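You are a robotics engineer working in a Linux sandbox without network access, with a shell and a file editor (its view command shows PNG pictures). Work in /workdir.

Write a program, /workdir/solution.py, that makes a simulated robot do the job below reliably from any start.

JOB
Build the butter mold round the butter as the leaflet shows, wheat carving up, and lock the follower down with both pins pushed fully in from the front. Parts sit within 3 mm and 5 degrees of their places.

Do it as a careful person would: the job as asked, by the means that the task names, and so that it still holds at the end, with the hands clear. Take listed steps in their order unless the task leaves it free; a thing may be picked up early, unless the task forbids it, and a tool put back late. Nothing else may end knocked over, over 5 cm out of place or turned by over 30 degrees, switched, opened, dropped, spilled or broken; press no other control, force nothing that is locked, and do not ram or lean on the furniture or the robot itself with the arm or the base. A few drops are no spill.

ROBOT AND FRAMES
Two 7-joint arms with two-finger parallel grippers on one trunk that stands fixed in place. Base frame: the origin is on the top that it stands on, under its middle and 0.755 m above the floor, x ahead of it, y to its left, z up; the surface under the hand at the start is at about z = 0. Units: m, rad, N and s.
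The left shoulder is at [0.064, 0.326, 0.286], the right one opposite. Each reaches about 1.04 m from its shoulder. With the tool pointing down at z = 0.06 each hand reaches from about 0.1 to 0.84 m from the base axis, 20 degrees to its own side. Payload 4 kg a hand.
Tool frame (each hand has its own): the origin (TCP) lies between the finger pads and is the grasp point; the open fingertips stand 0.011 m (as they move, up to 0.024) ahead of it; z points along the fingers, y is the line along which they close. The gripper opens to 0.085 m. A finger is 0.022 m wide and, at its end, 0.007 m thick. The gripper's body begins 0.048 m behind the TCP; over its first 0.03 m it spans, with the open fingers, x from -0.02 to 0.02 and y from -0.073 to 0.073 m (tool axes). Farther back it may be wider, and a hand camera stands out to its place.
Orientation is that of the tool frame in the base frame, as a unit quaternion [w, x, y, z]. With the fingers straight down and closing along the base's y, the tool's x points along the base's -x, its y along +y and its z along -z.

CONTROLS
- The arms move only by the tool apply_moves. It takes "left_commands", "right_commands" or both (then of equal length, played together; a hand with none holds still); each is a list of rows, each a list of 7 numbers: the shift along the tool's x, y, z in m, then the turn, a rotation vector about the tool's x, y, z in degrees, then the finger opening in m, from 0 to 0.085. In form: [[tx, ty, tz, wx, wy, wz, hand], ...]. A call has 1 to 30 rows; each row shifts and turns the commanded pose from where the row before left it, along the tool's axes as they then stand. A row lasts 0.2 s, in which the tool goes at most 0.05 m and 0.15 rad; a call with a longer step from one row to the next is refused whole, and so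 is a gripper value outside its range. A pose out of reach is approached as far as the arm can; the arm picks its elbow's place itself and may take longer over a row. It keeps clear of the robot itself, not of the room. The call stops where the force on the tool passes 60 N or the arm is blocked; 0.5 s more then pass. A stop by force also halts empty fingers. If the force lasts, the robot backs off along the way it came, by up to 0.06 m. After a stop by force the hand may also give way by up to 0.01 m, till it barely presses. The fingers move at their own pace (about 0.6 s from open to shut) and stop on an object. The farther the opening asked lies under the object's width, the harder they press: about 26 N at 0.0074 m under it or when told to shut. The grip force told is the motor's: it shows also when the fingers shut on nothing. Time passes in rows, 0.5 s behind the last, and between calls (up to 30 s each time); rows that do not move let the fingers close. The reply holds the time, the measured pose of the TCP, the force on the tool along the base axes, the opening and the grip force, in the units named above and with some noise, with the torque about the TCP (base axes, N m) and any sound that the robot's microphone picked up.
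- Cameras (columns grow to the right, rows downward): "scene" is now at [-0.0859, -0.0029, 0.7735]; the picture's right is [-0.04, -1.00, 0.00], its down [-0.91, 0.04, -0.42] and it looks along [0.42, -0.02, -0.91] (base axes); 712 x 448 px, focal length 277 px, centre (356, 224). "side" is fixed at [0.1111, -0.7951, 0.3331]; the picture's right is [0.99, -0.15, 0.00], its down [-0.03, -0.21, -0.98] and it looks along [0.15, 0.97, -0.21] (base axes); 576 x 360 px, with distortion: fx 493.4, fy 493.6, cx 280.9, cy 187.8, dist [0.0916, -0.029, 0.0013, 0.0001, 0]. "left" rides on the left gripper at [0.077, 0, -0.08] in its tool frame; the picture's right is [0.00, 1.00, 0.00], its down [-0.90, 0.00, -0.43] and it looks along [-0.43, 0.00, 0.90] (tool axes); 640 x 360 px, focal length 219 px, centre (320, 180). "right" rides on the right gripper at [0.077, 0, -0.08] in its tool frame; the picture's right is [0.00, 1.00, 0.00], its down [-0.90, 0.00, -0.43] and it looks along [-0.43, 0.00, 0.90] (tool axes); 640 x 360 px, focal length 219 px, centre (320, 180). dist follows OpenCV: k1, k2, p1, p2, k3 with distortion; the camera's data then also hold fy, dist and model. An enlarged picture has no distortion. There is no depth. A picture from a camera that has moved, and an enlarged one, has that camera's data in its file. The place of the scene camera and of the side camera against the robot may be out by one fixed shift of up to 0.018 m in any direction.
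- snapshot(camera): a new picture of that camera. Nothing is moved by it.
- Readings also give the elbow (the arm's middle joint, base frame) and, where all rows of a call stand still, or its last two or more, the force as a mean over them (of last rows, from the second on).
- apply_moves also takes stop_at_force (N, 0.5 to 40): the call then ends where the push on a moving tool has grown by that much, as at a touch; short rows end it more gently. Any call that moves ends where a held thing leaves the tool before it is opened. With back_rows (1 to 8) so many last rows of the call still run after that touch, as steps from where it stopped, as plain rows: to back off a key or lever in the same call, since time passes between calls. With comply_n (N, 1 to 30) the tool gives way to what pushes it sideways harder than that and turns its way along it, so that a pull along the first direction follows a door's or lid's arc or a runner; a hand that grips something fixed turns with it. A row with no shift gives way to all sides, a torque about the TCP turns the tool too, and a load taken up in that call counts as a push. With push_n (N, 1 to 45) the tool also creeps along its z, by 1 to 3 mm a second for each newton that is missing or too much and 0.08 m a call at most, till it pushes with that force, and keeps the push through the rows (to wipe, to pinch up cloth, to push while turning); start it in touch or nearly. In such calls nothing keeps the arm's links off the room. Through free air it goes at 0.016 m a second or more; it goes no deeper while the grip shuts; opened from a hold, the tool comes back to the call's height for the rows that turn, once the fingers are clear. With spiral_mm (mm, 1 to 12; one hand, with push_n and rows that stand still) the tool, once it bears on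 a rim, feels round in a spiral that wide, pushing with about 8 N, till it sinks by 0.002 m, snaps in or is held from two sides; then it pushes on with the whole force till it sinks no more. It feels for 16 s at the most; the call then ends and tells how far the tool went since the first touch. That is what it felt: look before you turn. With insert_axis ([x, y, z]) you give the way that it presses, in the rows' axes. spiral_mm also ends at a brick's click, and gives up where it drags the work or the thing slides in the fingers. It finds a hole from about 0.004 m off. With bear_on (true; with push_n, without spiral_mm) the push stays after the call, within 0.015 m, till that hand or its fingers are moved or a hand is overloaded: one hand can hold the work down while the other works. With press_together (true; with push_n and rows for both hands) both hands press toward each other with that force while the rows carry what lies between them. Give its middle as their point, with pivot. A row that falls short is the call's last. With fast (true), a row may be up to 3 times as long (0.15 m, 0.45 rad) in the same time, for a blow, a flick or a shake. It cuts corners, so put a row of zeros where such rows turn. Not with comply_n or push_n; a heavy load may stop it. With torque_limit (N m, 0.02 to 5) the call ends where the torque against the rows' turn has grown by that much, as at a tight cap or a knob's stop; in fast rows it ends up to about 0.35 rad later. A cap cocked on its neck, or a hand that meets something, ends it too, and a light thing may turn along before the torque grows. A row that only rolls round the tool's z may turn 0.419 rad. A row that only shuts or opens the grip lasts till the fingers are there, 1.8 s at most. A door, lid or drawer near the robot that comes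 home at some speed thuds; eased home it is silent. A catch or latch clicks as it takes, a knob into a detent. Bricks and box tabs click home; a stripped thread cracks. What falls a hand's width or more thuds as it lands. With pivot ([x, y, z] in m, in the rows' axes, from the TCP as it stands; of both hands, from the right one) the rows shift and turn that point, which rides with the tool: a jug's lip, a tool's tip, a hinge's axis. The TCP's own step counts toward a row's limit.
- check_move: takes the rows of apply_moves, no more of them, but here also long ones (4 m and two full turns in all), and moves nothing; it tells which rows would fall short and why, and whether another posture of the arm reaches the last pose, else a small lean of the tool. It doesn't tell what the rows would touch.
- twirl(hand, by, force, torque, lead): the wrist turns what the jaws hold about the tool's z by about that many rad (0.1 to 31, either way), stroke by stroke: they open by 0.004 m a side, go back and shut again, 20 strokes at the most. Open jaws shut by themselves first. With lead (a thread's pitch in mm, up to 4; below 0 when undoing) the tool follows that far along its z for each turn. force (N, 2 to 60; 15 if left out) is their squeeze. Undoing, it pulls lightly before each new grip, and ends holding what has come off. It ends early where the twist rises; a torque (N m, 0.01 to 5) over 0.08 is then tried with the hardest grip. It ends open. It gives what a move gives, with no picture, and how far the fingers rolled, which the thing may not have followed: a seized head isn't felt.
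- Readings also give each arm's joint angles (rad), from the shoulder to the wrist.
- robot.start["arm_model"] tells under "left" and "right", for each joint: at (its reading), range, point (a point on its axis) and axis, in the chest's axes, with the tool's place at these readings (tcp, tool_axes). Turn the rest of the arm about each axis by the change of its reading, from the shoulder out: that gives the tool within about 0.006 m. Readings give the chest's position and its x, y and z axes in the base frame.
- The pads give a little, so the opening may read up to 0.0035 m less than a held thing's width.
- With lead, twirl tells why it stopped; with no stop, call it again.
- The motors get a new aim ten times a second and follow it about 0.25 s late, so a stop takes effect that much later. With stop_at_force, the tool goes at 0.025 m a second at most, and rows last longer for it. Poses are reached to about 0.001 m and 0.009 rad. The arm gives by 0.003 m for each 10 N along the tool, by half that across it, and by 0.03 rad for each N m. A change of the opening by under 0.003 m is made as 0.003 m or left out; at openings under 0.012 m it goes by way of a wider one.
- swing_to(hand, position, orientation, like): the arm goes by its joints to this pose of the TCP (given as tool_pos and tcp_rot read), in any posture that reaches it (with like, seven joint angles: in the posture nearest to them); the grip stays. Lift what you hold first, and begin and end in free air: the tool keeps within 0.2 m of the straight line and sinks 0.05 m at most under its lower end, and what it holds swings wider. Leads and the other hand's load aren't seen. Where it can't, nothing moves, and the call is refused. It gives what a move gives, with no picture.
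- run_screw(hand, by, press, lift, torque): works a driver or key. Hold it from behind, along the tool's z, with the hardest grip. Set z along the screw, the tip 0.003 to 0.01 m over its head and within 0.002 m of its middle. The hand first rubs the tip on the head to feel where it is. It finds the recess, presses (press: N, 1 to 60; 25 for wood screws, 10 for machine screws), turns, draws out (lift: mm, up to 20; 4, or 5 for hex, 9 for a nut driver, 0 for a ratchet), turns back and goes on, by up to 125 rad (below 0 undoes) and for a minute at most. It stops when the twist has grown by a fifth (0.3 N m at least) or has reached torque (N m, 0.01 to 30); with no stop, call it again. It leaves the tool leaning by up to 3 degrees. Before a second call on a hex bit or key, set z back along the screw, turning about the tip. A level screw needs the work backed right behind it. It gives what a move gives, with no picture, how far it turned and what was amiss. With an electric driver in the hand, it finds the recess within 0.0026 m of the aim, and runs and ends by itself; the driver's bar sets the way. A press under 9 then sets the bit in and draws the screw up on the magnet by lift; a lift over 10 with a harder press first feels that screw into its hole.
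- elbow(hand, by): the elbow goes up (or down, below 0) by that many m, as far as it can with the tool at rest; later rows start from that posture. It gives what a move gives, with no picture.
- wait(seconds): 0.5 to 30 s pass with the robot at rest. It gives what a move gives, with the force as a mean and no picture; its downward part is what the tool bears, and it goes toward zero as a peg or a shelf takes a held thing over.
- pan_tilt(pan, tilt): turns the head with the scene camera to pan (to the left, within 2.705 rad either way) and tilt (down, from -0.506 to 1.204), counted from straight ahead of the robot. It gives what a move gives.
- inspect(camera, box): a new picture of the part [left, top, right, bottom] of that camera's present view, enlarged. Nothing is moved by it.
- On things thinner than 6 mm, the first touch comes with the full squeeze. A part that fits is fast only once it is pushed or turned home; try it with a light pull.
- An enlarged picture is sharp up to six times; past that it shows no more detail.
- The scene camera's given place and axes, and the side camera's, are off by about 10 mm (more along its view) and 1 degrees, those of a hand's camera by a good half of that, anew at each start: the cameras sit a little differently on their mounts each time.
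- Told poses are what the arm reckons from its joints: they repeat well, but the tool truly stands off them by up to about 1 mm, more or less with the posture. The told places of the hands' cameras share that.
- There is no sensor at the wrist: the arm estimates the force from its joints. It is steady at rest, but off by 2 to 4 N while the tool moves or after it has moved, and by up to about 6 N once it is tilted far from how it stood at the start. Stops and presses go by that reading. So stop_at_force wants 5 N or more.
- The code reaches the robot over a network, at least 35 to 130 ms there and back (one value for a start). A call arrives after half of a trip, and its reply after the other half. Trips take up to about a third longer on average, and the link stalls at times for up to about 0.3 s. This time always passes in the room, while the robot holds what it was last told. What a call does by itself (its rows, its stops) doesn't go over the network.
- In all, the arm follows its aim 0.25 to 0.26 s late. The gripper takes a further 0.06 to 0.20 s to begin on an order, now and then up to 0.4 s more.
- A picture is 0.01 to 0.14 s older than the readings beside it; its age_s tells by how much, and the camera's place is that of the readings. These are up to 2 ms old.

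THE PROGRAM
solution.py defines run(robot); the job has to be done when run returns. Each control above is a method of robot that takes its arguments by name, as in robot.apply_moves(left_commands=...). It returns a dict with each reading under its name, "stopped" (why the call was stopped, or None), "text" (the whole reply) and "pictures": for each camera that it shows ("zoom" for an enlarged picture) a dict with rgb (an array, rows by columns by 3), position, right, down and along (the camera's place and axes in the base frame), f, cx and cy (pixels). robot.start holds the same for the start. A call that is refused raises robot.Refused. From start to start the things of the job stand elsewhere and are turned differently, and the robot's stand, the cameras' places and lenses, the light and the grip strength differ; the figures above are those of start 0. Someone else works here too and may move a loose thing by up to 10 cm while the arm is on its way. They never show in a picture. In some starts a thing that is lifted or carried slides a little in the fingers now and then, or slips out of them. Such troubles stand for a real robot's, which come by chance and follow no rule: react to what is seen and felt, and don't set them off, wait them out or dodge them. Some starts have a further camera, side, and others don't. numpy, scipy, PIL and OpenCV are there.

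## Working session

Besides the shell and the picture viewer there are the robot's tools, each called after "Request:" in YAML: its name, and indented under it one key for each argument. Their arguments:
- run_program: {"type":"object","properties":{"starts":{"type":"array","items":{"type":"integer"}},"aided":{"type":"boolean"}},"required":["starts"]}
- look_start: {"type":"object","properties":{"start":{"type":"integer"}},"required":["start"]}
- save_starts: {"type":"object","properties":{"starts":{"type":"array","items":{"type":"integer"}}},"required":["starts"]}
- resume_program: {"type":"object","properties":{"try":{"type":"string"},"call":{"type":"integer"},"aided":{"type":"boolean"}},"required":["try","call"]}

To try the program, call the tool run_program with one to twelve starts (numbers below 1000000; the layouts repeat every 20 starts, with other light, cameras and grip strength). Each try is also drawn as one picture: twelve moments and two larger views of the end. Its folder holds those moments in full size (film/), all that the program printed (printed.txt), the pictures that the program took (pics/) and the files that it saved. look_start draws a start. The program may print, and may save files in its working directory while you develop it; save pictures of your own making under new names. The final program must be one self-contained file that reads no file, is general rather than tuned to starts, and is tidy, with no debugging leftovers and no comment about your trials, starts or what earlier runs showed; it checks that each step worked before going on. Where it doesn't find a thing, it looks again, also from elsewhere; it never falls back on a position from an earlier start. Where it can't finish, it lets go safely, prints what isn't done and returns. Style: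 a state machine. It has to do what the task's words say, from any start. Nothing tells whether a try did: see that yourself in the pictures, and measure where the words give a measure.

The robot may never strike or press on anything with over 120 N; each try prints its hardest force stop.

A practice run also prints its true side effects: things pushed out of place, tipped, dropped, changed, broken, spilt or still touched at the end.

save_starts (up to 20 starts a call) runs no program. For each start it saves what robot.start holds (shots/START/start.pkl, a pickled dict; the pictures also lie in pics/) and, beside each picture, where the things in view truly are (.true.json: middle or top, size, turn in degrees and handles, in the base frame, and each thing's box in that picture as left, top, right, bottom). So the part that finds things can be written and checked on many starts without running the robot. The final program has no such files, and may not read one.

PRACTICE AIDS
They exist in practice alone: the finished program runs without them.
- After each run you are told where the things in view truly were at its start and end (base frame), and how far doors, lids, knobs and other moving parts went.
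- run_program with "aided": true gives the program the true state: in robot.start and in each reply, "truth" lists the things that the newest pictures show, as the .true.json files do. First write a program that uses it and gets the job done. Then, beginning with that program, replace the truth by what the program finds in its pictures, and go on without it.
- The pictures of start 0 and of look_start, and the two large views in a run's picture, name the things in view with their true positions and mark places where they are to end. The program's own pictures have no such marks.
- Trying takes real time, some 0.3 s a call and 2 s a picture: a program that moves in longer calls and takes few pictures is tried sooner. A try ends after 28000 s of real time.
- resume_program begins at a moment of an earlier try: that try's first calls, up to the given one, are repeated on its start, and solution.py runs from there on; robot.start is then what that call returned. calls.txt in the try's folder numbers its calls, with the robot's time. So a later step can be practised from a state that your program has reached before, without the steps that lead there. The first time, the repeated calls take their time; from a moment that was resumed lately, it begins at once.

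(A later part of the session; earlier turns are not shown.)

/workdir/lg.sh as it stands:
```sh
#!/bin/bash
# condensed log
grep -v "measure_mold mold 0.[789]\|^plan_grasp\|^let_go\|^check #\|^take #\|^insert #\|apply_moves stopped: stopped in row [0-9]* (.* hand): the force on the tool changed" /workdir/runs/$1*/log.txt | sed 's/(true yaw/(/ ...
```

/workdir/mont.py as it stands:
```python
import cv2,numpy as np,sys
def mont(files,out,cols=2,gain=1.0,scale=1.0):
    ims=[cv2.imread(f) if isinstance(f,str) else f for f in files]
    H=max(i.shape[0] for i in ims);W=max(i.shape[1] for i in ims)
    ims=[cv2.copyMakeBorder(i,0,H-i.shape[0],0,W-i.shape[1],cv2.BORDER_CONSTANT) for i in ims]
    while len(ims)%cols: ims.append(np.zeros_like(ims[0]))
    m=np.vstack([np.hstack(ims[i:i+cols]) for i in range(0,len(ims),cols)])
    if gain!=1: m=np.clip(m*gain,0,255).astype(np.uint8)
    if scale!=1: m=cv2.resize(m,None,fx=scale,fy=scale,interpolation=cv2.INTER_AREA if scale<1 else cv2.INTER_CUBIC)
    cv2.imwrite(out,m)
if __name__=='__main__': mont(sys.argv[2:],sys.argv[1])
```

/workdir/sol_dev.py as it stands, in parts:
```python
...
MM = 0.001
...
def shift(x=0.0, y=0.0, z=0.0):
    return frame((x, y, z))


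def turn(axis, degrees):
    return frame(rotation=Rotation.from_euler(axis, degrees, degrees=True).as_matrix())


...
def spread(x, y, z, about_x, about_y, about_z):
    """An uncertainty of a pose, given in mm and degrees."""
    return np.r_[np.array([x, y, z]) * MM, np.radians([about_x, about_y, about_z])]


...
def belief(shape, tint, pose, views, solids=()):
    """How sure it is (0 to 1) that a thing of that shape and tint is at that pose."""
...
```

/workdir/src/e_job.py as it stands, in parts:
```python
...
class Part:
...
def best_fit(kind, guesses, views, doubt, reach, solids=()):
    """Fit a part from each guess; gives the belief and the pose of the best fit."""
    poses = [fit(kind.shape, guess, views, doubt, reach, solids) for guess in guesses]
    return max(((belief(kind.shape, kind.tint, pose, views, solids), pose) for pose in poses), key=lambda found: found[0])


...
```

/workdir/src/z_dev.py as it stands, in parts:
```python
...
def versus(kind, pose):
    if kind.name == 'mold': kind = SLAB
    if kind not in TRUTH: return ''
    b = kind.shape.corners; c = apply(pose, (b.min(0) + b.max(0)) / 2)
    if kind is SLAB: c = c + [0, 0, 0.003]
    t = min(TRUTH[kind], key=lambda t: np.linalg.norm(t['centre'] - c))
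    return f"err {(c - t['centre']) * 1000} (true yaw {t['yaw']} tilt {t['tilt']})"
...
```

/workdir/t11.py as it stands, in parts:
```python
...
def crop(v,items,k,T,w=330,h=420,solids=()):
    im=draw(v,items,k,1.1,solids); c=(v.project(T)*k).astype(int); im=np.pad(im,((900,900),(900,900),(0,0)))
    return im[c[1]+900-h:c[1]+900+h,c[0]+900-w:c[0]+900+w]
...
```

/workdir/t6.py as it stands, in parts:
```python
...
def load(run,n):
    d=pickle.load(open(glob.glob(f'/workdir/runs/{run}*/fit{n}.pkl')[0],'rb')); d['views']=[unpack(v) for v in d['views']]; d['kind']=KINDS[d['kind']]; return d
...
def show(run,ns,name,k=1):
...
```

```bash
cd /workdir && cat t6.py t7.py t11.py; python3 -c "
from t6 import *
show('024_start30',[426,421],'a')
"
```

```text
import pickle,glob,json,sys,time
for f in ('a_geom','b_vision','c_kit','d_robot','e_job'): exec(compile(open(f'/workdir/src/{f}.py').read(),f,'exec'))
from mont import mont
np.set_printoptions(precision=2,suppress=True,linewidth=200)
K6=np.array([1e3,1e3,1e3,57.296,57.296,57.296])
KINDS={k.name:k for k in (SLAB,BLOCK,SHORT,LONG,BUTTER,FOLLOWER,PIN)}
def unpack(d):
    rgb=cv2.imdecode(d['png'],1); P=d['pose']
    v=View(dict(rgb=rgb,position=P[:3,3],right=P[:3,0],down=P[:3,1],along=P[:3,2],f=d['f'],cx=d['centre'][0]+.5,cy=d['centre'][1]+.5),covers=d['covers'],grey=d['grey']); v.raw=rgb
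    return v
def load(run,n):
    d=pickle.load(open(glob.glob(f'/workdir/runs/{run}*/fit{n}.pkl')[0],'rb')); d['views']=[unpack(v) for v in d['views']]; d['kind']=KINDS[d['kind']]; return d
def draw(view,items,k=1,gain=1.2,solids=(),crop=None):
    im=cv2.resize(np.clip(view.raw[...,::-1].astype(float)*gain,0,255).astype(np.uint8),None,fx=k,fy=k,interpolation=cv2.INTER_CUBIC)
    for i,(shape,T) in enumerate(items):
        P,_,_=view.outline(shape,T,solids)
        for u in view.project(apply(T,P)): cv2.circle(im,tuple(np.round((u+0.5)*k-0.5).astype(int).tolist()),1 if k>1 else 0,[(0,255,0),(255,0,255),(255,255,0)][i%3],-1)
    return im
def ptxt(pose):
    e = Rotation.from_matrix(pose[:3, :3]).as_euler('ZYX', degrees=True)
    return f'{pose[:3, 3] * 1000} {e}'
def show(run,ns,name,k=1):
    ims=[]
    for n in ns:
        d=load(run,n)
        for v in d['views']: ims.append(draw(v,[(d['kind'].shape,d['pose'])],k,solids=d['solids']))
    H=max(i.shape[0] for i in ims); W=max(i.shape[1] for i in ims); c=2 if len(ims)>1 else 1; r=(len(ims)+c-1)//c
    out=np.zeros((r*H,c*W,3),np.uint8)
    for i,im in enumerate(ims): out[i//c*H:i//c*H+im.shape[0],i%c*W:i%c*W+im.shape[1]]=im
    cv2.imwrite(f'/workdir/v/{name}.png',out)
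from t6 import *
def versus(d, pose):
    kind=d['kind']; b = kind.shape.corners; c = apply(pose, (b.min(0) + b.max(0)) / 2)
    t = min(d['truth'], key=lambda t: np.linalg.norm(t['centre'] - c))
    return f"err {(c - t['centre']) * 1000}"
if __name__=='__main__':
  for n in [52,53,54,56,58,60,61,62,64,66,68,69,70,71,73,74,75]:
    d=load('013',n); k=d['kind']; t=time.time()
    s,p=best_fit(k,d['guesses'],d['views'],d['doubt'],d['reach'],d['solids'])
    print(n,k.name,round(s,2),ptxt(p),versus(d,p),'old',versus(d,d['pose']),round(time.time()-t,1))
from t7 import *
def crop(v,items,k,T,w=330,h=420,solids=()):
    im=draw(v,items,k,1.1,solids); c=(v.project(T)*k).astype(int); im=np.pad(im,((900,900),(900,900),(0,0)))
    return im[c[1]+900-h:c[1]+900+h,c[0]+900-w:c[0]+900+w]
def level(kind,p):
    m=(kind.shape.corners.min(0)+kind.shape.corners.max(0))/2
    return shift(*apply(p,m))@turn('z',np.degrees(np.arctan2(p[1,0],p[0,0])))@shift(*-m)
if __name__=='__main__':
  ims=[]
  for run,n in (('022',30),('013',1),('013',2)):
    d=load(run,n); k=d['kind']; p=d['pose']
    s,q=best_fit(k,[level(k,p)],d['views'],spread(4,4,4,0,0,3),4*MM,d['solids'])
    print(ptxt(p),belief(k.shape,k.tint,p,d['views'],d['solids']),ptxt(q),s,versus(d,q))
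    for v in d['views']: ims.append(crop(v,[(k.shape,p),(k.shape,q)],3,Part(k,p).middle,solids=d['solids']))
  cv2.imwrite('v/p2.png',cv2.resize(np.vstack([np.hstack(ims[:2]),np.hstack(ims[2:4])]),None,fx=.9,fy=.9))
```

View /workdir/v/a.png

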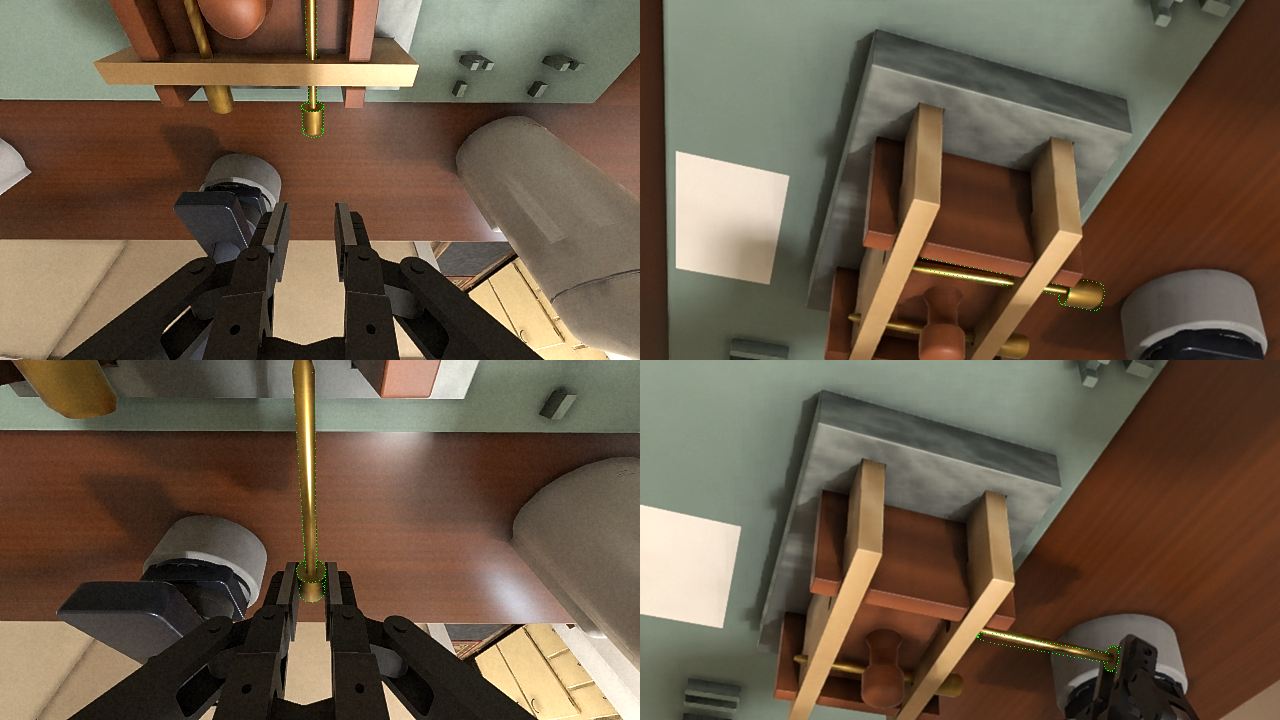

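```bash
cd /workdir && for r in 024_start30 024_start24 024_start32; do echo == $r; ./lg.sh $r 150 | grep -v "resting_fit\|search\|still_there" | awk '/find_part.*the butter/{f=1} /find_part.*the back wall/{f=0} f'; done
```

```text
== 024_start30
find_part #142 t=323.6 real=312 the butter 
approach #148 t=338.0 real=321 ('left', 0, 0, 0, 0) 
 move left True off [-0.3 0.3 -0.4] 0.4 [1.3, -0.9, -0.7] 
 [253] take butter 0.97 [340.4 -4.6 11.4] [90.1 0.2 0.] err [2.4 0.5 -0.6] ( -90.0 tilt 0)
 pinch 48.6 0.048 3.7
carry #168 t=368.0 real=344 (0.048, 3.7)
 [255] measure_hold butter 0.65 [0.66, 0.63] [215.8 -70. 134.6] [90.2 3.4 0.] err [0.8 0.7 -1.4] ( -90.0 tilt 0)
 [256] measure_hold butter 0.73 [0.41, 0.91] [215. -64.4 133.1] [89.9 1.1 -0.2] err [-0.1 5.8 -2.9] ( -90.0 tilt 0)
 [258] measure_hold butter 0.70 [0.45, 0.92] [216.6 -70.4 105.4] [89.9 -0.3 -0.4] err [-0.5 5.5 -3.6] ( -90.0 tilt 1)
 [259] measure_hold butter 0.71 [0.46, 0.92] [216.6 -70.4 105.6] [89.9 -0.4 -0.4] err [-0.4 5.5 -3.4] ( -90.0 tilt 1)
 #178 apply_moves stopped: stopped in row 6 (left hand): the held thing left the tool; the commanded pose is now the measu
 move left False off [0.1 0.1 29.] 0.3 [0.7, 0.2, 0.0] 
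 [261] measure_hold butter 0.36 [0.44, 0.31] [216.5 -70.7 105.5] [89.9 0.3 -0.4] err [-0.6 2.3 -2.5] ( -90.0 tilt 19)
 [262] measure_hold butter 0.50 [0.47, 0.32] [216.4 -71. 81.6] [89.8 1.4 -0.4] err [-0.7 2.2 -26.4] ( -90.0 tilt 19)
 [264] measure_hold butter 0.34 [0.43, 0.27] [216.4 -71. 116.3] [89.8 -2.1 0.] err [-0.6 2.6 -0.7] ( -90.0 tilt 20)
 [265] measure_hold butter 0.45 [0.43, 0.28] [216.4 -70. 91.9] [89.7 1.4 0.] err [-0.6 4.3 -25.1] ( -90.0 tilt 20)
 [267] measure_hold butter 0.27 [0.37, 0.21] [216.2 -70.8 127.2] [89.9 -0. 0.] err [-0.8 3.2 0.2] ( -90.0 tilt 20)
 [268] measure_hold butter 0.42 [0.64, 0.24] [216.4 -67.6 127.1] [90. 0.1 0.] err [-0.6 6.4 0.1] ( -90.0 tilt 20)
 [270] measure_hold butter 0.26 [0.35, 0.2] [217.1 -70.7 136.] [89.9 1.4 0.] err [0.1 2.6 -1.] ( -90.0 tilt 20)
 [271] measure_hold butter 0.43 [0.63, 0.29] [217.1 -66.2 133.9] [89.9 0.4 0.] err [0.1 6.9 -3.1] ( -90.0 tilt 20)
put_back #191 t=392.6 real=378 
 move left True off [0.1 0.1 1.7] 0.3 [1.2, -0.5, 4.2] 
find_part #194 t=399.2 real=384 the butter 
approach #200 t=409.4 real=396 ('right', 0, 0, 0, 1) 
 move right True off [-0. 0.1 -0.5] 0.2 [0.9, 1.4, 1.0] 
 [296] take butter 0.99 [340.9 -5. 11.2] [90.1 -0.5 0.1] err [0.9 -0.1 -0.8] ( -90.0 tilt 0)
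 pinch 48.6 0.0484 3.6
carry #220 t=443.6 real=421 (0.0484, 3.6)
 [298] measure_hold butter 0.76 [0.73, 0.78] [217.6 -71.2 134.1] [-89.9 -0. 0.2] err [0.6 -0.2 -0.9] ( -90.0 tilt 0)
 [299] measure_hold butter 0.76 [0.73, 0.78] [217.6 -71.2 134.1] [-89.9 -0. 0.2] err [0.6 -0.2 -0.9] ( -90.0 tilt 0)
 [301] measure_hold butter 0.65 [0.65, 0.64] [214.7 -67.8 106.4] [-89.9 1.5 0.2] err [-0.3 -0.1 -0.6] ( -90.0 tilt 0)
 [302] measure_hold butter 0.65 [0.65, 0.64] [214.7 -67.8 106.4] [-89.9 1.5 0.2] err [-0.3 -0.1 -0.6] ( -90.0 tilt 0)
 move right True off [0.7 0.5 0.2] 0.1 [1.4, 0.8, 0.0] 
 [304] check butter 0.98 [0.97, 0.99] [216.8 -66.6 50.2] [-90.4 0.1 0.4] err [0.7 1.3 0.2] ( -90.0 tilt 0)
find_part #235 t=461.4 real=442 the butter 
approach #240 t=472.1 real=449 ('right', 0, 0, 0, 0) 
 move right True off [0.8 0.6 0.1] 0.1 [1.2, 2.0, 0.1] 
 [315] take butter 0.93 [216.8 -66.8 49.9] [-90.7 -0.2 -0.] err [0.8 1.2 -0.1] ( -90.0 tilt 0)
 pinch 46.3 0.0468 2.0
carry #272 t=515.3 real=482 (0.0468, 2.0)
 [317] measure_hold butter 0.58 [0.66, 0.46] [216.3 -70.5 133.6] [-89.9 -0.8 0.2] err [0.2 -0.4 -2.4] ( -90.0 tilt 1)
 [318] measure_hold butter 0.58 [0.66, 0.47] [215.5 -69.7 136.4] [-89.6 -1.1 0.4] err [-0.5 0.5 0.4] ( -90.0 tilt 1)
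 [320] measure_hold butter 0.60 [0.66, 0.49] [215.6 -68.3 105.6] [-90.2 0.7 0.4] err [-1.5 0.6 -0.4] ( -91.0 tilt 0)
 [321] measure_hold butter 0.62 [0.68, 0.46] [216.3 -69.3 102.7] [-90.5 0.2 0.2] err [-0.7 -0.4 -3.3] ( -91.0 tilt 0)
 move right True off [-0.1 0.2 0.2] 0.1 [0.5, 1.5, -0.9] 
 [323] check butter 0.73 [0.71, 0.75] [215.2 -70.6 50.8] [-90.3 -0.3 0.4] err [-0.9 2.4 0.8] ( -90.0 tilt 0)
== 024_start24
find_part #143 t=322.3 real=316 the butter 
approach #148 t=331.6 real=322 ('left', 0, 0, 0, 0) 
 move left True off [0.7 0.6 -0.1] 0.3 [1.3, 0.3, 0.2] 
 [243] take butter 0.97 [388.2 94.5 11.7] [90.2 0.1 0.] err [0.2 -0.5 -0.3] ( -90.0 tilt 0)
 pinch 49.0 0.0491 2.0
carry #162 t=355.6 real=339 (0.0491, 2.0)
 [245] measure_hold butter 0.81 [0.81, 0.8] [265.4 28.6 135.9] [90.2 -0.3 -0.2] err [0.3 -0.5 -0.1] ( -90.0 tilt 0)
dropped #169 t=364.4 real=348 (0.0491, 0.5)
find_part #170 t=365.4 real=349 the butter 
 move left False off [2. 0.8 0.4] 0.3 [3.0, 1.6, -1.9] [-0.648, 0.229, 0.264, 1.67, -0.354, 1.733, -0.552]
 #172 text ['heard: thud']
approach #175 t=375.0 real=362 ('left', 0, 0, 0, 0) 
 move left True off [0.1 -0.1 -0.2] 0.2 [0.6, 0.9, 0.2] 
 [266] take butter 1.00 [303.8 443.3 -0.2] [90.2 -0. 0.] err [-0.2 -0.7 -0.2] ( 90.0 tilt 0)
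 pinch 48.6 0.0481 3.5
carry #195 t=410.4 real=384 (0.0481, 3.5)
 #197 apply_moves stopped: stopped in row 4 (left hand): the held thing left the tool; the commanded pose is now the measu
 move left False off [38.5 414.6 -22.3] 0.1 [1.5, 0.8, 0.5] [-0.866, 0.23, -0.499, 2.297, 0.183, 0.648, 1.801]
dropped #197 t=412.9 real=386 (0.0496, 0.1)
find_part #198 t=413.9 real=386 the butter 
approach #202 t=421.1 real=396 ('left', 0, 0, 0, 0) 
 move left True off [-0.2 -0.3 -0.3] 0.2 [-0.2, 1.1, 0.1] 
 [287] take butter 1.00 [305.7 444.1 -0.3] [91.5 0. 0.] err [-0.3 -0.9 -0.3] ( 91.0 tilt 0)
 pinch 48.5 0.0481 3.8
carry #224 t=458.7 real=420 (0.0481, 3.8)
 #226 apply_moves stopped: stopped in row 13 (left hand): the held thing left the tool; the commanded pose is now the meas
 #226 text ['heard: thud']
 move left False off [14. 140.2 -1.4] 0.4 [0.0, 0.6, -0.4] [-0.161, 0.267, -0.935, 2.241, 0.312, 0.764, 0.578]
dropped #226 t=463.0 real=424 (0.0496, 0.0)
find_part #227 t=464.0 real=425 the butter 
approach #231 t=471.4 real=440 ('right', 0, 0, 0, 1) 
 move right False off [-2. 0.3 0.6] 0.5 [0.7, 0.7, 0.4] [1.0, 0.904, -0.525, 1.161, 0.438, 1.182, 0.202]
 move right True off [-0.2 -0.1 1.] 0.4 [0.7, 0.0, 1.6] 
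 [310] take butter 0.99 [306.4 240.5 18.1] [96.2 6.8 0.] err [0.3 -1.2 0.] ( 96.0 tilt 7)
 pinch 49.0 0.0487 3.0
carry #246 t=500.5 real=462 (0.0487, 3.0)
 [312] measure_hold butter 0.65 [0.66, 0.63] [264.7 28.8 132.3] [-90.1 0.4 0.4] err [-0.4 -1.3 -0.7] ( 90.0 tilt 1)
 [313] measure_hold butter 0.65 [0.66, 0.63] [264.7 28.8 132.3] [-90.1 0.4 0.4] err [-0.4 -1.3 -0.7] ( 90.0 tilt 1)
 [315] measure_hold butter 0.65 [0.65, 0.55] [264.9 29.5 105.7] [-90. 0.2 0.4] err [-0.2 -0.6 -0.3] ( 90.0 tilt 2)
 [316] measure_hold butter 0.65 [0.65, 0.58] [264.9 29.5 105.6] [-90. 0.3 0.4] err [-0.2 -0.6 -0.4] ( 90.0 tilt 2)
 move right True off [-0.9 -0.1 0.2] 0.3 [0.2, -0.8, -0.6] 
 [318] check butter 0.99 [0.99, 0.99] [265.4 30.5 50.5] [-89.8 -0.1 0.4] err [0.4 -0.5 0.5] ( 90.0 tilt 0)
== 024_start32
find_part #113 t=256.9 real=251 the butter 
approach #118 t=266.1 real=258 ('left', 0, 0, 0, 0) 
 move left True off [0.2 0.1 0.6] 0.3 [1.5, 0.2, 1.6] 
 [189] take butter 0.99 [389.2 95.2 11.9] [89.9 -0.1 0.] err [1.2 0.2 -0.1] ( -90.0 tilt 0)
 pinch 48.6 0.0487 2.4
carry #138 t=296.8 real=281 (0.0487, 2.4)
 [191] measure_hold butter 0.72 [0.68, 0.75] [267.1 30.1 134.7] [90. 1.1 -0.1] err [0.1 0.3 -0.3] ( -90.0 tilt 1)
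 [192] measure_hold butter 0.72 [0.68, 0.75] [267.1 30.1 134.6] [90. 1.1 -0.1] err [0.1 0.3 -0.4] ( -90.0 tilt 1)
 [194] measure_hold butter 0.71 [0.69, 0.71] [266.4 28.9 106.2] [90. 0.1 -0.] err [0.4 -0. -0.8] ( -90.0 tilt 2)
 [195] measure_hold butter 0.73 [0.82, 0.56] [266.7 29.7 105.6] [90.1 -1.7 0.] err [0.7 0.4 -1.4] ( -90.0 tilt 2)
 move left True off [0. 0.4 0.7] 0.3 [1.3, 0.0, -0.5] 
 [197] check butter 0.99 [0.99, 0.99] [267.2 28. 50.6] [90.1 -0.1 -0.6] err [1.1 -1. 0.6] ( -90.0 tilt 0)
```

```bash
cd /workdir && for r in 024_start24; do echo == $r; ./lg.sh $r 190 | grep -v "resting_fit\|still_there\|measure_mold" | awk '/find_part.*the wheat/{f=1} /find_part.*the butter/{f=0} f'; done; grep -l "left the tool" runs/*/log.txt; grep -h "left the tool" runs/*/log.txt | cut -c1-80
```

```text
== 024_start24
find_part #35 t=120.8 real=108 the wheat block 
 search wheat block 0.22 [(0.77, 197, 318, 9), (0.65, 419, -190, 7), (0.63, 196, 324, 11), (0.61, 187, 318, 8)]
 search end wall 0.22 [(0.88, 356, 250, 10), (0.85, 357, 315, 9), (0.52, 329, 250, 10), (0.51, 341, 308, 13)]
 search butter 0.22 [(0.99, 392, 95, 6), (0.61, 395, 93, 10), (0.54, 382, 84, 10), (0.53, 374, 96, 10)]
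 search side wall 0.22 [(0.86, 394, -186, 15), (0.82, 330, -186, 14), (0.66, 389, -183, 6), (0.59, 324, -184, 3)]
 search follower 0.22 [(0.83, 300, 184, 13), (0.64, 301, 173, 10), (0.5, 300, 192, 11)]
 check: right hand would fall short: row 10, 11, 12, 13, 14 (row 10: the arm would meet the other arm; short by 0.05 m and 0.0 rad; another posture of the arm
approach #38 t=120.8 real=143 ('right', 0, 0, 0, 0) 
 search wheat block 0.03 [(0.84, 196, 317, 12), (0.63, 173, 318, 12), (0.62, 205, 317, 12)]
 move right True off [0.2 -0.1 -0.4] 0.2 [1.2, 0.3, 0.7] 
 [135] take wheat block 0.98 [195.9 316.3 12.2] [178. -0.1 0.1] err [-0.1 -0.7 0.2] ( 178.0 tilt 0)
carry #45 t=157.0 real=156 (0.054, 34.6)
 #47 apply_moves stopped: stopped in row 6 (right hand): the held thing left the tool; the commanded pose is now the meas
 move right False off [-59.6 262.5 27.9] 84.1 [-0.1, 0.2, -1.0] [1.321, 0.934, -0.044, 0.939, 0.037, 1.265, -1.258]
dropped #47 t=159.9 real=158 (0.0, 26.7)
find_part #48 t=160.9 real=159 the wheat block 
 search wheat block 0.22 [(0.76, 197, 318, 12), (0.61, 197, 326, 12), (0.58, 187, 319, 11)]
 check: right hand would fall short: row 9, 10, 11, 12, 13, 14 (row 9: the arm would meet the other arm; short by 0.006 m and 0.0 rad; another posture of the 
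approach #53 t=167.7 real=170 ('right', 0, 0, 0, 0) 
 search wheat block 0.03 [(0.92, 197, 318, 12), (0.62, 173, 319, 12)]
 move right True off [-0.2 0.6 0.5] 0.2 [0.5, -0.2, 0.3] 
 [162] take wheat block 0.98 [196.7 317.9 12.5] [178.3 -0.2 -0.] err [-0.3 -0.1 0.5] ( 178.0 tilt 0)
carry #60 t=186.9 real=182 (0.054, 34.7)
 [164] measure_hold wheat block 0.58 [0.7, 0.48] [264.3 30.4 82.] [-89.9 0.8 0.1] err [-0.7 0.3 5.] ( -90.0 tilt 0)
 [165] measure_hold wheat block 0.94 [0.94, 0.94] [265.8 28.8 77.1] [-90.2 -0.2 0.] err [0.8 -1.2 0.1] ( -90.0 tilt 0)
 [167] measure_hold wheat block 0.95 [0.96, 0.94] [265.5 29.3 54.5] [-90.2 0.2 0.2] err [0.5 -0.7 0.5] ( -90.0 tilt 0)
 move right False off [0.1 0.3 2.9] 0.3 [-0.8, -0.3, 6.2] 
 [169] check wheat block 0.92 [0.84, 0.98] [265.6 29.8 38.3] [-90.1 0.1 0.2] err [0.6 -0.2 0.3] ( -90.0 tilt 0)
find_part #75 t=205.2 real=203 the right end wall 
approach #80 t=215.9 real=211 ('left', 0, 0, 0, 1) 
 search end wall 0.03 [(0.87, 355, 250, 10)]
 move left True off [-0.2 -0.2 -0.6] 0.3 [2.8, 0.1, 1.1] 
 [180] take end wall 0.89 [354.4 249.2 10.5] [0. 0.2 0.] err [-0.5 -0.8 -1.5] ( 0.0 tilt 0)
carry #87 t=231.4 real=224 (0.012, 34.7)
 [182] measure_hold end wall 0.84 [0.82, 0.85] [264.6 -27.7 78.5] [179.7 0. -0.4] err [-0.4 -1. 0.5] ( 0.0 tilt 0)
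 [184] measure_hold end wall 0.85 [0.81, 0.88] [264.8 -27.6 46.9] [179.7 0.1 -0.2] err [-0.3 -0.7 -0.1] ( 0.0 tilt 0)
 move left False off [-0.4 -0. 3.8] 0.3 [1.6, 1.2, 0.2] 
 [186] check end wall 0.91 [0.92, 0.89] [264.8 -27.9 29.7] [-179.7 0. -0.3] err [0.8 -1.1 -0.3] ( 0.0 tilt 0)
find_part #102 t=248.0 real=242 the left end wall 
approach #107 t=257.1 real=248 ('left', 0, 0, 0, 1) 
 search end wall 0.03 [(0.88, 355, 315, 11)]
 move left True off [-0.4 -0.1 -0.2] 0.2 [1.5, 1.9, -0.6] 
 [197] take end wall 0.83 [354.1 314.5 11.6] [0. 0.2 -0.] err [-0.8 -0.5 -0.4] ( 0.0 tilt 0)
carry #114 t=273.0 real=262 (0.012, 35.2)
 #116 apply_moves stopped: stopped in row 4 (left hand): the held thing left the tool; the commanded pose is now the measu
 move left False off [82. 207.4 50.7] 0.3 [1.3, 1.2, -1.0] [-0.176, 0.134, -0.335, 2.155, 0.063, 0.853, -0.199]
dropped #116 t=275.6 real=265 (0.0, 26.8)
find_part #117 t=276.6 real=265 the left end wall 
 search end wall 0.22 [(0.87, 357, 316, 9), (0.57, 341, 308, 13), (0.53, 329, 315, 11)]
approach #121 t=282.2 real=276 ('left', 0, 0, 0, 1) 
 search end wall 0.03 [(0.89, 355, 315, 10)]
 move left True off [0. 0.6 -0.1] 0.1 [0.5, 0.0, -2.1] 
 [224] take end wall 0.93 [354.7 314.6 10.5] [0.2 0.2 -0.] err [-0.2 -0.4 -1.5] ( 0.0 tilt 0)
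carry #128 t=301.8 real=290 (0.012, 34.6)
 [226] measure_hold end wall 0.76 [0.69, 0.82] [264.9 85.8 79.4] [179.7 0.2 -0.3] err [-0.2 -0.4 0.4] ( 0.0 tilt 0)
 [227] measure_hold end wall 0.76 [0.69, 0.82] [264.9 85.8 79.4] [179.7 0.2 -0.3] err [-0.2 -0.4 0.4] ( 0.0 tilt 0)
 [229] measure_hold end wall 0.76 [0.78, 0.73] [265.6 86.2 47.6] [179.8 0.3 -0.3] err [0.5 0. 0.6] ( 0.0 tilt 0)
 [230] measure_hold end wall 0.76 [0.78, 0.73] [265.6 86.2 47.5] [179.8 0.3 -0.3] err [0.5 0. 0.5] ( 0.0 tilt 0)
 move left False off [-0.3 0.6 3.] 0.4 [1.4, 1.9, 2.1] 
 [232] check end wall 0.92 [0.96, 0.87] [265.2 86. 30.] [-179.5 0.2 0.1] err [1.1 -0.9 -0.] ( 0.0 tilt 0)
runs/014_start24/log.txt
runs/024_start24/log.txt
runs/024_start30/log.txt
    #144 apply_moves stopped: stopped in row 1 (left hand): the held thing left 
    #47 apply_moves stopped: stopped in row 6 (right hand): the held thing left 
    #116 apply_moves stopped: stopped in row 4 (left hand): the held thing left 
    #197 apply_moves stopped: stopped in row 4 (left hand): the held thing left 
    #226 apply_moves stopped: stopped in row 13 (left hand): the held thing left
    #178 apply_moves stopped: stopped in row 6 (left hand): the held thing left 
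```

```bash
cd /workdir && head -c 1500 runs/024_start24/calls.txt; echo; sed -n '160,172p;193,199p;222,228p' runs/024_start24/calls.txt | cut -c1-260; ls runs
```

```text
1 1.2 s pan_tilt
2 1.3 s snapshot
3 8.0 s apply_moves
4 14.9 s apply_moves
5 20.3 s apply_moves
6 26.9 s apply_moves
7 29.3 s apply_moves
8 29.4 s inspect
9 41.2 s apply_moves
10 41.3 s snapshot
11 47.5 s apply_moves
12 47.6 s snapshot
13 52.7 s apply_moves
14 52.8 s snapshot
15 58.3 s apply_moves
16 58.4 s snapshot
17 63.4 s apply_moves
18 63.5 s snapshot
19 69.9 s apply_moves
20 70.0 s snapshot
21 78.3 s apply_moves
22 83.7 s apply_moves
23 83.8 s snapshot
24 89.9 s apply_moves
25 90.0 s snapshot
26 94.9 s apply_moves
27 95.0 s snapshot
28 100.4 s apply_moves
29 100.5 s snapshot
30 105.5 s apply_moves
31 105.5 s snapshot
32 112.0 s apply_moves
33 112.1 s snapshot
34 120.8 s apply_moves
35 120.9 s inspect
36 123.7 s inspect
37 142.2 s check_move
38 142.3 s check_move
39 147.9 s apply_moves
40 148.0 s inspect
41 151.4 s apply_moves
42 151.5 s inspect
43 155.3 s apply_moves
44 155.4 s snapshot
45 157.0 s apply_moves
46 158.2 s apply_moves
47 159.9 s apply_moves
48 160.9 s apply_moves
49 166.3 s apply_moves
50 167.7 s apply_moves
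51 167.8 s inspect
52 171.7 s check_move
53 171.8 s check_move
54 177.4 s apply_moves
55 177.5 s inspect
56 180.9 s apply_moves
57 181.0 s inspect
58 185.2 s apply_moves
59 185.3 s snapshot
60 186.9 s apply_moves
61 188.1 s apply_moves
62 192.3 s apply_moves
63 192.3 s check_move
64 194.6 s apply_moves
65 194.7 s snapshot
66 195.2 s inspect
67 198.2 s apply_moves
68 198.3 s snapshot
69 198.7 s inspect
70 200.8 s apply_moves
71 202.4 s apply_moves
72 20
160 353.0 s apply_moves
161 354.3 s apply_moves
162 355.6 s apply_moves
163 356.8 s apply_moves
164 359.2 s apply_moves
165 359.3 s check_move
166 361.7 s apply_moves
167 361.8 s snapshot
168 362.3 s inspect
169 364.4 s apply_moves
170 365.4 s apply_moves
171 371.4 s apply_moves
172 372.6 s apply_moves
193 407.8 s apply_moves
194 409.1 s apply_moves
195 410.4 s apply_moves
196 411.6 s apply_moves
197 412.9 s apply_moves
198 413.9 s apply_moves
199 419.9 s apply_moves
222 456.1 s apply_moves
223 457.4 s apply_moves
224 458.7 s apply_moves
225 459.9 s apply_moves
226 463.0 s apply_moves
227 464.0 s apply_moves
228 470.0 s apply_moves
002_start0
003_start0
004_start0
005_start1
006_start1
007_start1
008_start3
009_start0
009_start13
009_start2
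009_start21
009_start27
009_start4
010_start4
011_start2
012_start10
012_start12
013_start4
014_start24
015_start24
016_start24
017_start24
018_start24
019_start24
020_start24
021_start24
022_start24
023_start24
024_start24
024_start30
024_start32
```

```bash
cd /workdir && grep -n "^insert #\|^carry #\|^dropped #" runs/024_start*/log.txt | grep "0\.04[6-9]" ; python3 -c "
from t6 import *
show('024_start30',[255,256],'a')
"
```

```text
runs/024_start24/log.txt:317:carry #162 t=355.6 real=339    (0.0491, 2.0)
runs/024_start24/log.txt:318:insert #166 t=361.7 real=344    (0.0491, 1.8)
runs/024_start24/log.txt:321:dropped #169 t=364.4 real=348    (0.0491, 0.5)
runs/024_start24/log.txt:353:carry #195 t=410.4 real=384    (0.0481, 3.5)
runs/024_start24/log.txt:356:dropped #197 t=412.9 real=386    (0.0496, 0.1)
runs/024_start24/log.txt:386:carry #224 t=458.7 real=420    (0.0481, 3.8)
runs/024_start24/log.txt:390:dropped #226 t=463.0 real=424    (0.0496, 0.0)
runs/024_start24/log.txt:423:carry #246 t=500.5 real=462    (0.0487, 3.0)
runs/024_start24/log.txt:424:insert #250 t=507.0 real=468    (0.0483, 2.6)
runs/024_start30/log.txt:328:carry #168 t=368.0 real=344    (0.048, 3.7)
runs/024_start30/log.txt:329:insert #172 t=373.3 real=348    (0.048, 3.7)
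runs/024_start30/log.txt:385:carry #220 t=443.6 real=421    (0.0484, 3.6)
runs/024_start30/log.txt:386:insert #224 t=449.8 real=426    (0.0484, 3.5)
runs/024_start30/log.txt:416:carry #272 t=515.3 real=482    (0.0468, 2.0)
runs/024_start30/log.txt:417:insert #276 t=520.4 real=486    (0.0468, 1.4)
runs/024_start32/log.txt:240:carry #138 t=296.8 real=281    (0.0487, 2.4)
runs/024_start32/log.txt:241:insert #142 t=302.5 real=286    (0.0487, 1.6)
```

View /workdir/v/a.png

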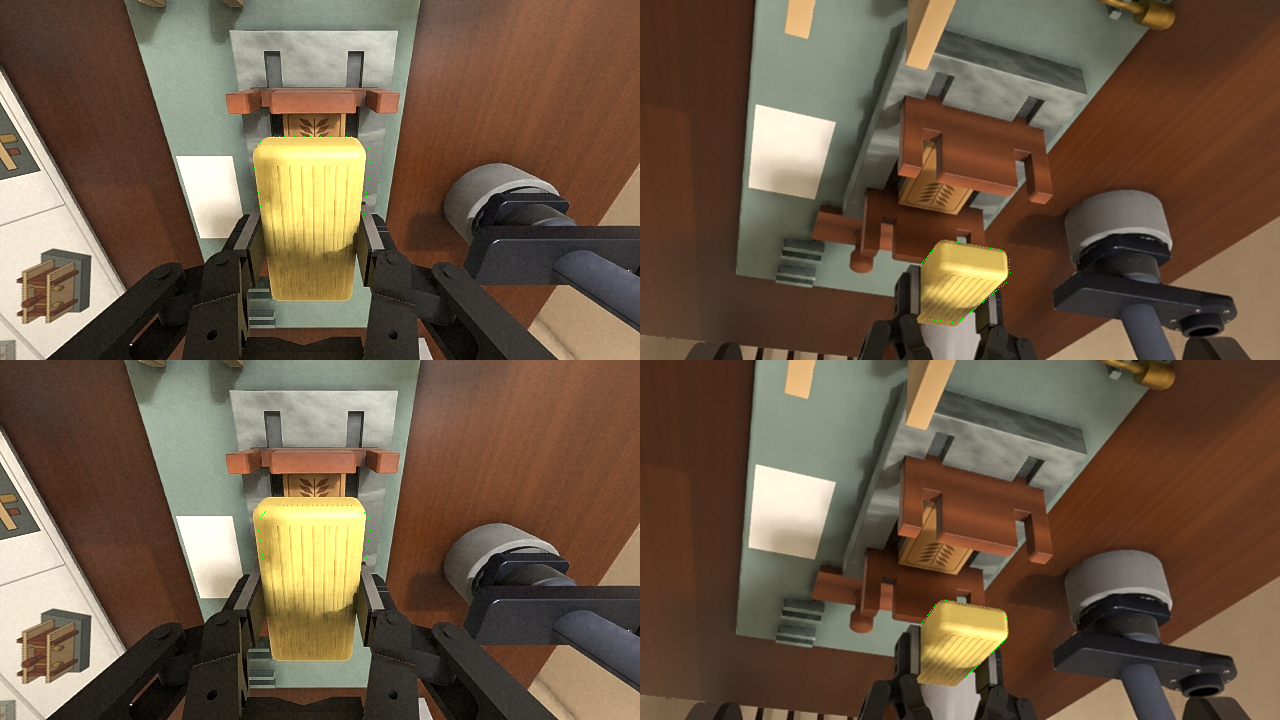

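```bash
cd /workdir && cat > t12.py <<'E'
from t11 import *
ims=[]
for run,n in (('024_start30',255),('024_start30',301),('024_start24',312)):
    d=load(run,n); k=d['kind']; t=d['truth'][0]; print(t['centre'],t['size'],t['yaw'])
    T=shift(*t['centre'])@turn('z',np.degrees(np.arctan2(d['pose'][1,0],d['pose'][0,0])))@shift(z=-0.011)
    print([round(belief(k.shape,k.tint,T,[v],d['solids']),2) for v in d['views']],[round(belief(k.shape,k.tint,d['guesses'][0],[v],d['solids']),2) for v in d['views']], versus(d,d['guesses'][0]))
    for v in d['views']:
        s,q=best_fit(k,[T],[v],spread(3,3,3,0,0,0),4*MM,d['solids']); print('  ',round(s,2),versus(d,q))
    ims.append(np.hstack([crop(v,[(k.shape,T)],kk,Part(k,T).middle,w=300,h=270,solids=d['solids']) for v,kk in zip(d['views'],(3,5))]))
cv2.imwrite('v/a.png',np.vstack(ims[:2]))
E
python3 t12.py
```

```text
[0.215, -0.07, 0.147] [0.095, 0.05, 0.022] -90.0
[np.float64(0.4), np.float64(0.23)] [np.float64(0.44), np.float64(0.26)] err [ 0.22  0.45 -0.26]
   0.95 err [ 2.04  1.46 -3.07]
   0.72 err [2.68 1.7  0.2 ]
[0.215, -0.068, 0.118] [0.095, 0.05, 0.022] -90.0
[np.float64(0.6), np.float64(0.6)] [np.float64(0.59), np.float64(0.57)] err [-0.21 -0.67 -1.35]
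   0.93 err [ 0.8  -1.04 -3.09]
   0.87 err [ 1.14 -0.67 -0.06]
[0.265, 0.03, 0.144] [0.095, 0.05, 0.022] 90.0
[np.float64(0.21), np.float64(0.59)] [np.float64(0.17), np.float64(0.22)] err [-0.21 -1.75  3.14]
   0.91 err [ 0.49 -2.2  -3.85]
   0.78 err [ 1.64 -0.16  0.39]
```

View /workdir/v/a.png

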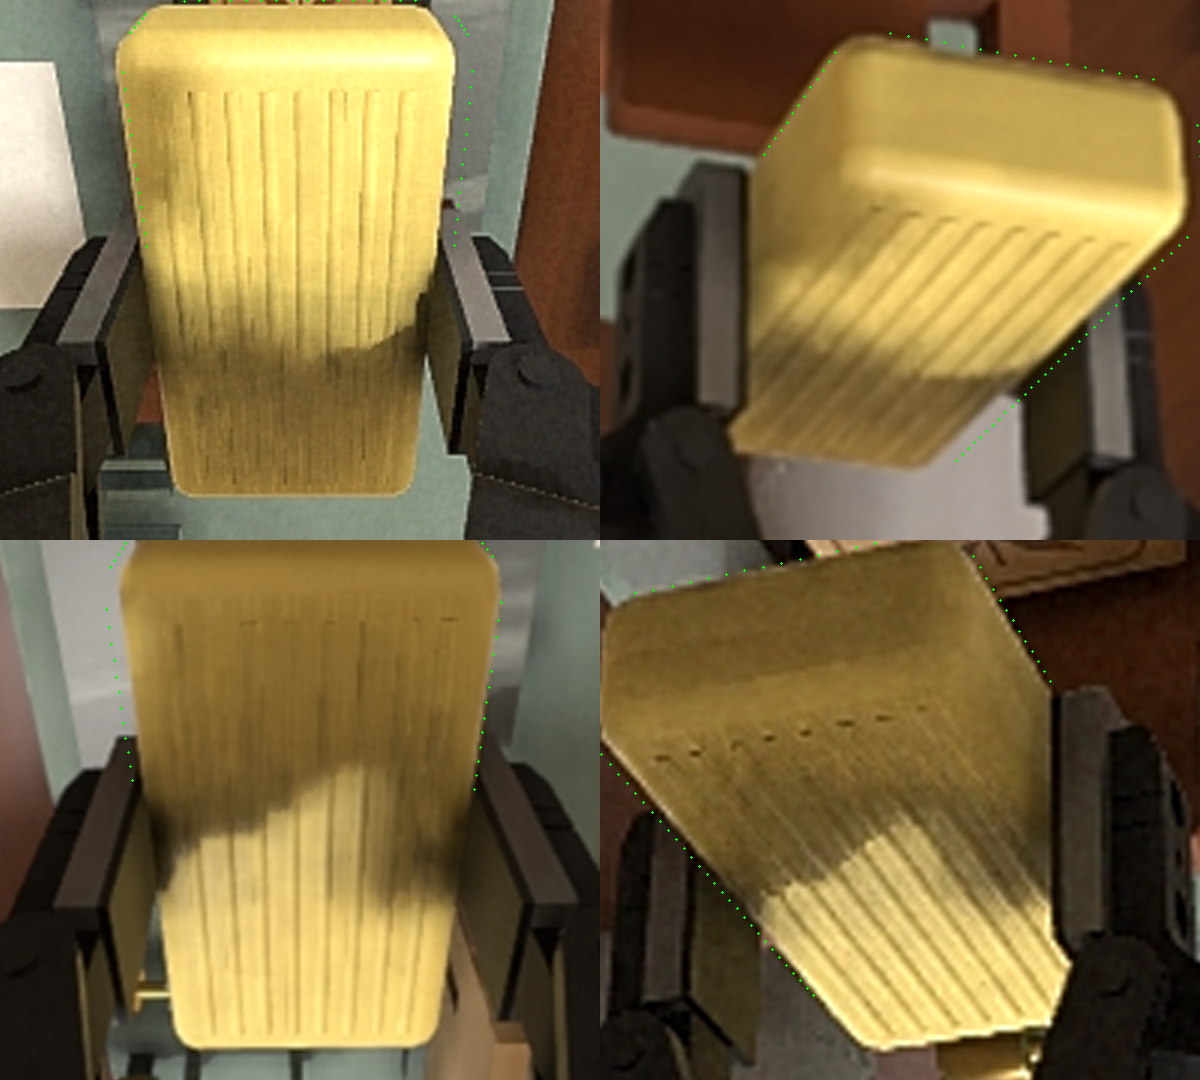

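```bash
cd /workdir && for r in 024_start30 024_start24 024_start32; do echo == $r; grep "^approach\|measure_mold\|^let_go" runs/$r/log.txt | sed 's/.*measure_mold mold \([0-9.]*\) .*err \(\[[^]]*\]\).*/\1\2/; s/^approach.*(\(.*\))/\n\1/; s/^let_go.*/|/; s/  */ /g; s/\[ /[/g; s/ \]/]/g' | tr '\n' '~' | sed 's/~~/\n/g; s/~/ /g' | grep "\[" | cut -c1-220; tail -12 runs/$r/log.txt | head -3; done
```

```text
== 024_start30
'right', -12, 0, 0, 1   [202] measure_mold slab 0.96 [215.4 -69.1 38.2] [-0. 0. 0.] err [0.4 0.9 0.2] (true yaw -90.0 tilt 0)  [204] measure_mold slab 0.95 [215.8 -69. 38.5] [0. -0. 0.] err [0.8 1.1 0.5] (true yaw -90.0 
'left', 0, 0, 0, 1  0.81[1.8 -0.6 -0.] 0.92[1.6 -0.6 -0.1] | 0.84[2. -0.5 0.2]
'right', 0, 0, 0, 0  0.90[0.9 0.7 0.4] 0.89[0.9 0.5 0.3] | 0.89[0.9 0.5 0.1]
'left', 0, 0, 0, 0  0.86[2. -0.5 -0.] 0.92[1.8 -0.4 0.] 0.90[2.1 -0.4 0.3] 0.92[2.1 -0.4 0.1] 0.90[1.8 -0.6 -0.1] 0.88[2. -0.4 -0.5]
'right', 0, 0, 0, 1  0.91[0.5 1.2 -0.2] 0.90[0.6 0.9 -0.] | 0.89[0.7 1. 0.1]
'right', 0, 0, 0, 0  0.91[0.5 1. 0.2] 0.90[0.5 1.1 0.2] | 0.90[0.5 1. 0.2]
'left', 0, 0, 0, 0  0.83[2. -0.9 -0.] 0.91[2.2 -0.7 -0.] 0.92[2.5 -0.5 -0.1] | 0.90[2.3 -0.5 -0.1]
'right', 0, 0, 0, 1  0.91[1. 0.6 0.6] 0.90[1.2 0.7 0.7] | 0.91[1. 0.6 0.5]
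'left', 0, 0, 90, 0  0.90[2.4 -0.7 0.1] 0.92[2.2 -0.8 0.2] | 0.91[2.2 -1. 0.2]
'left', -50, 0, 180, 0  0.86[2.3 -1.1 0.2] 0.84[2.1 -1.2 0.2] | 0.88[1.9 -0.8 0.2] 0.90[2.2 -1. 0.4]
'left', -50, 20, 180, 2  0.78[2.4 -2.2 0.4] 0.62[2.5 -2. 0.4] 0.92[2.4 -1.2 0.4] | 0.86[3. -1. 0.4]
plan_grasp #604 t=2057.0 real=2364    
scene [-12.2  -4.9  31.8   0.4  -0.4  -0.5] [ 3.4 11.3]
left [ 4.4  5.2 -3.1  0.4  0.2 -0. ] [-0.   9.3]
== 024_start24
'right', 0, 0, 0, 0   [163] measure_mold slab 0.96 [265.4 29.4 38.4] [-0.1 -0. 0.] err [0.4 -0.6 0.4] (true yaw -90.0 tilt 0)  [166] measure_mold slab 0.95 [265.4 29.2 38.5] [-0.1 -0. 0.1] err [0.4 -0.8 0.5] (true yaw -9
'left', 0, 0, 0, 1  0.95[-0.2 -0.9 -0.1] 0.95[-0.1 -1.1 -0.3] | 0.85[0.1 -1.1 -0.2]
'left', 0, 0, 0, 1  0.91[0. -1. 0.5] 0.90[0.2 -1. 0.6] | 0.87[0.4 -1.1 0.2]
'left', 0, 0, 0, 0  0.90[0.2 -1.3 -0.]
'right', 0, 0, 0, 1  0.87[0.3 -0.5 -0.1] 0.90[0.5 -0.4 0.1] | 0.88[0.2 -0.6 0.4]
'right', 0, 0, 0, 1  0.90[0.4 -0.4 0.4] 0.90[0.3 -0.3 0.6] | 0.88[0.4 -0.7 0.4]
'left', 0, 0, 0, 0  0.88[0.7 -1.4 0.3] 0.89[0.9 -1.5 0.5] | 0.91[0.8 -1.6 0.5]
'right', 0, 0, 90, 1  0.87[0.5 -0.5 0.5] 0.91[0.4 -0.8 0.4] | 0.91[0.4 -0.9 0.3]
'left', -50, 0, 180, 0  0.88[0.7 -1.7 -0.] 0.84[0.9 -1.7 0.5] 0.84[0.6 -1. 0.6] | 0.85[0.9 -0.7 1.2] 0.85[1. -1.3 0.8]
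'left', -50, 0, 180, 0  0.85[1.1 -1.1 0.3] 0.84[0.9 -1.2 0.1] | 0.85[0.8 -1.3 0.7] 0.84[1.1 -1.3 0.9] 
scene [-15.5   1.8   1.5   0.3  -0.5   1. ] [-3.   3.2]
left [-0.4 -7.8 -1.   0.9  0.1 -0.1] [-4.8  3.9]
right [ 1.  -1.4  7.1  0.2  0.3 -0.4] [-13.4  -0. ]
== 024_start32
 'right', 0, 0, 0, 1   [138] measure_mold slab 0.97 [265.8 30. 38.3] [0. 0. 0.] err [0.8 -0. 0.3] (true yaw -90.0 tilt 0)  [140] measure_mold slab 0.96 [265.9 30.1 38.4] [0.1 -0. 0.] err [0.9 0.1 0.4] (true yaw -90.0 til
'left', 0, 0, 0, 1  0.80[1.4 -0.7 0.3] 0.93[1.2 -0.7 0.2] | 0.86[1.5 -0.6 0.1]
'left', 0, 0, 0, 1  0.87[1.5 -0.8 0.4] 0.89[1.3 -1.1 0.4] | 0.84[1.6 -0.9 0.6]
'left', 0, 0, 0, 0  0.91[1.3 -0.9 0.2] 0.95[1.3 -0.6 0.6] | 0.93[1.2 -0.6 0.3]
'left', 0, 0, 0, 0  0.91[1.4 -1. -0.1] 0.93[1.3 -0.8 0.1] | 0.90[1.5 -0.5 0.2]
'right', 0, 0, 0, 1  0.94[1.1 0.1 0.5] 0.91[1. 0.1 0.5] | 0.91[1.3 0.3 0.5]
'right', 0, 0, 90, 1  0.90[1.1 0.5 0.2] 0.89[1.3 0. 0.] | 0.89[1. 0.2 0.3]
'left', -50, 0, 180, 0  0.83[1.7 -0.8 0.2] 0.87[1.5 -1. 0.1] | 0.87[1.4 -1.1 0.3] 0.87[1.5 -1.3 0.6]
'left', -50, 0, 180, 0  0.83[2. -1.3 0.5] 0.82[1.5 -1.3 0.6] | 0.88[1.3 -1. 0.5] 0.87[1.5 -1.3 0.5] 
scene [ 6.5 -2.3 18.6 -0.5  0.2  0.3] [-2.2 10.5]
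left [ 3.4  2.1  0.3  0.3 -0.  -0.1] [-5.8  7. ]
right [-4.3 -2.7  5.4 -0.  -0.1 -0.4] [-4.9  7.6]
```

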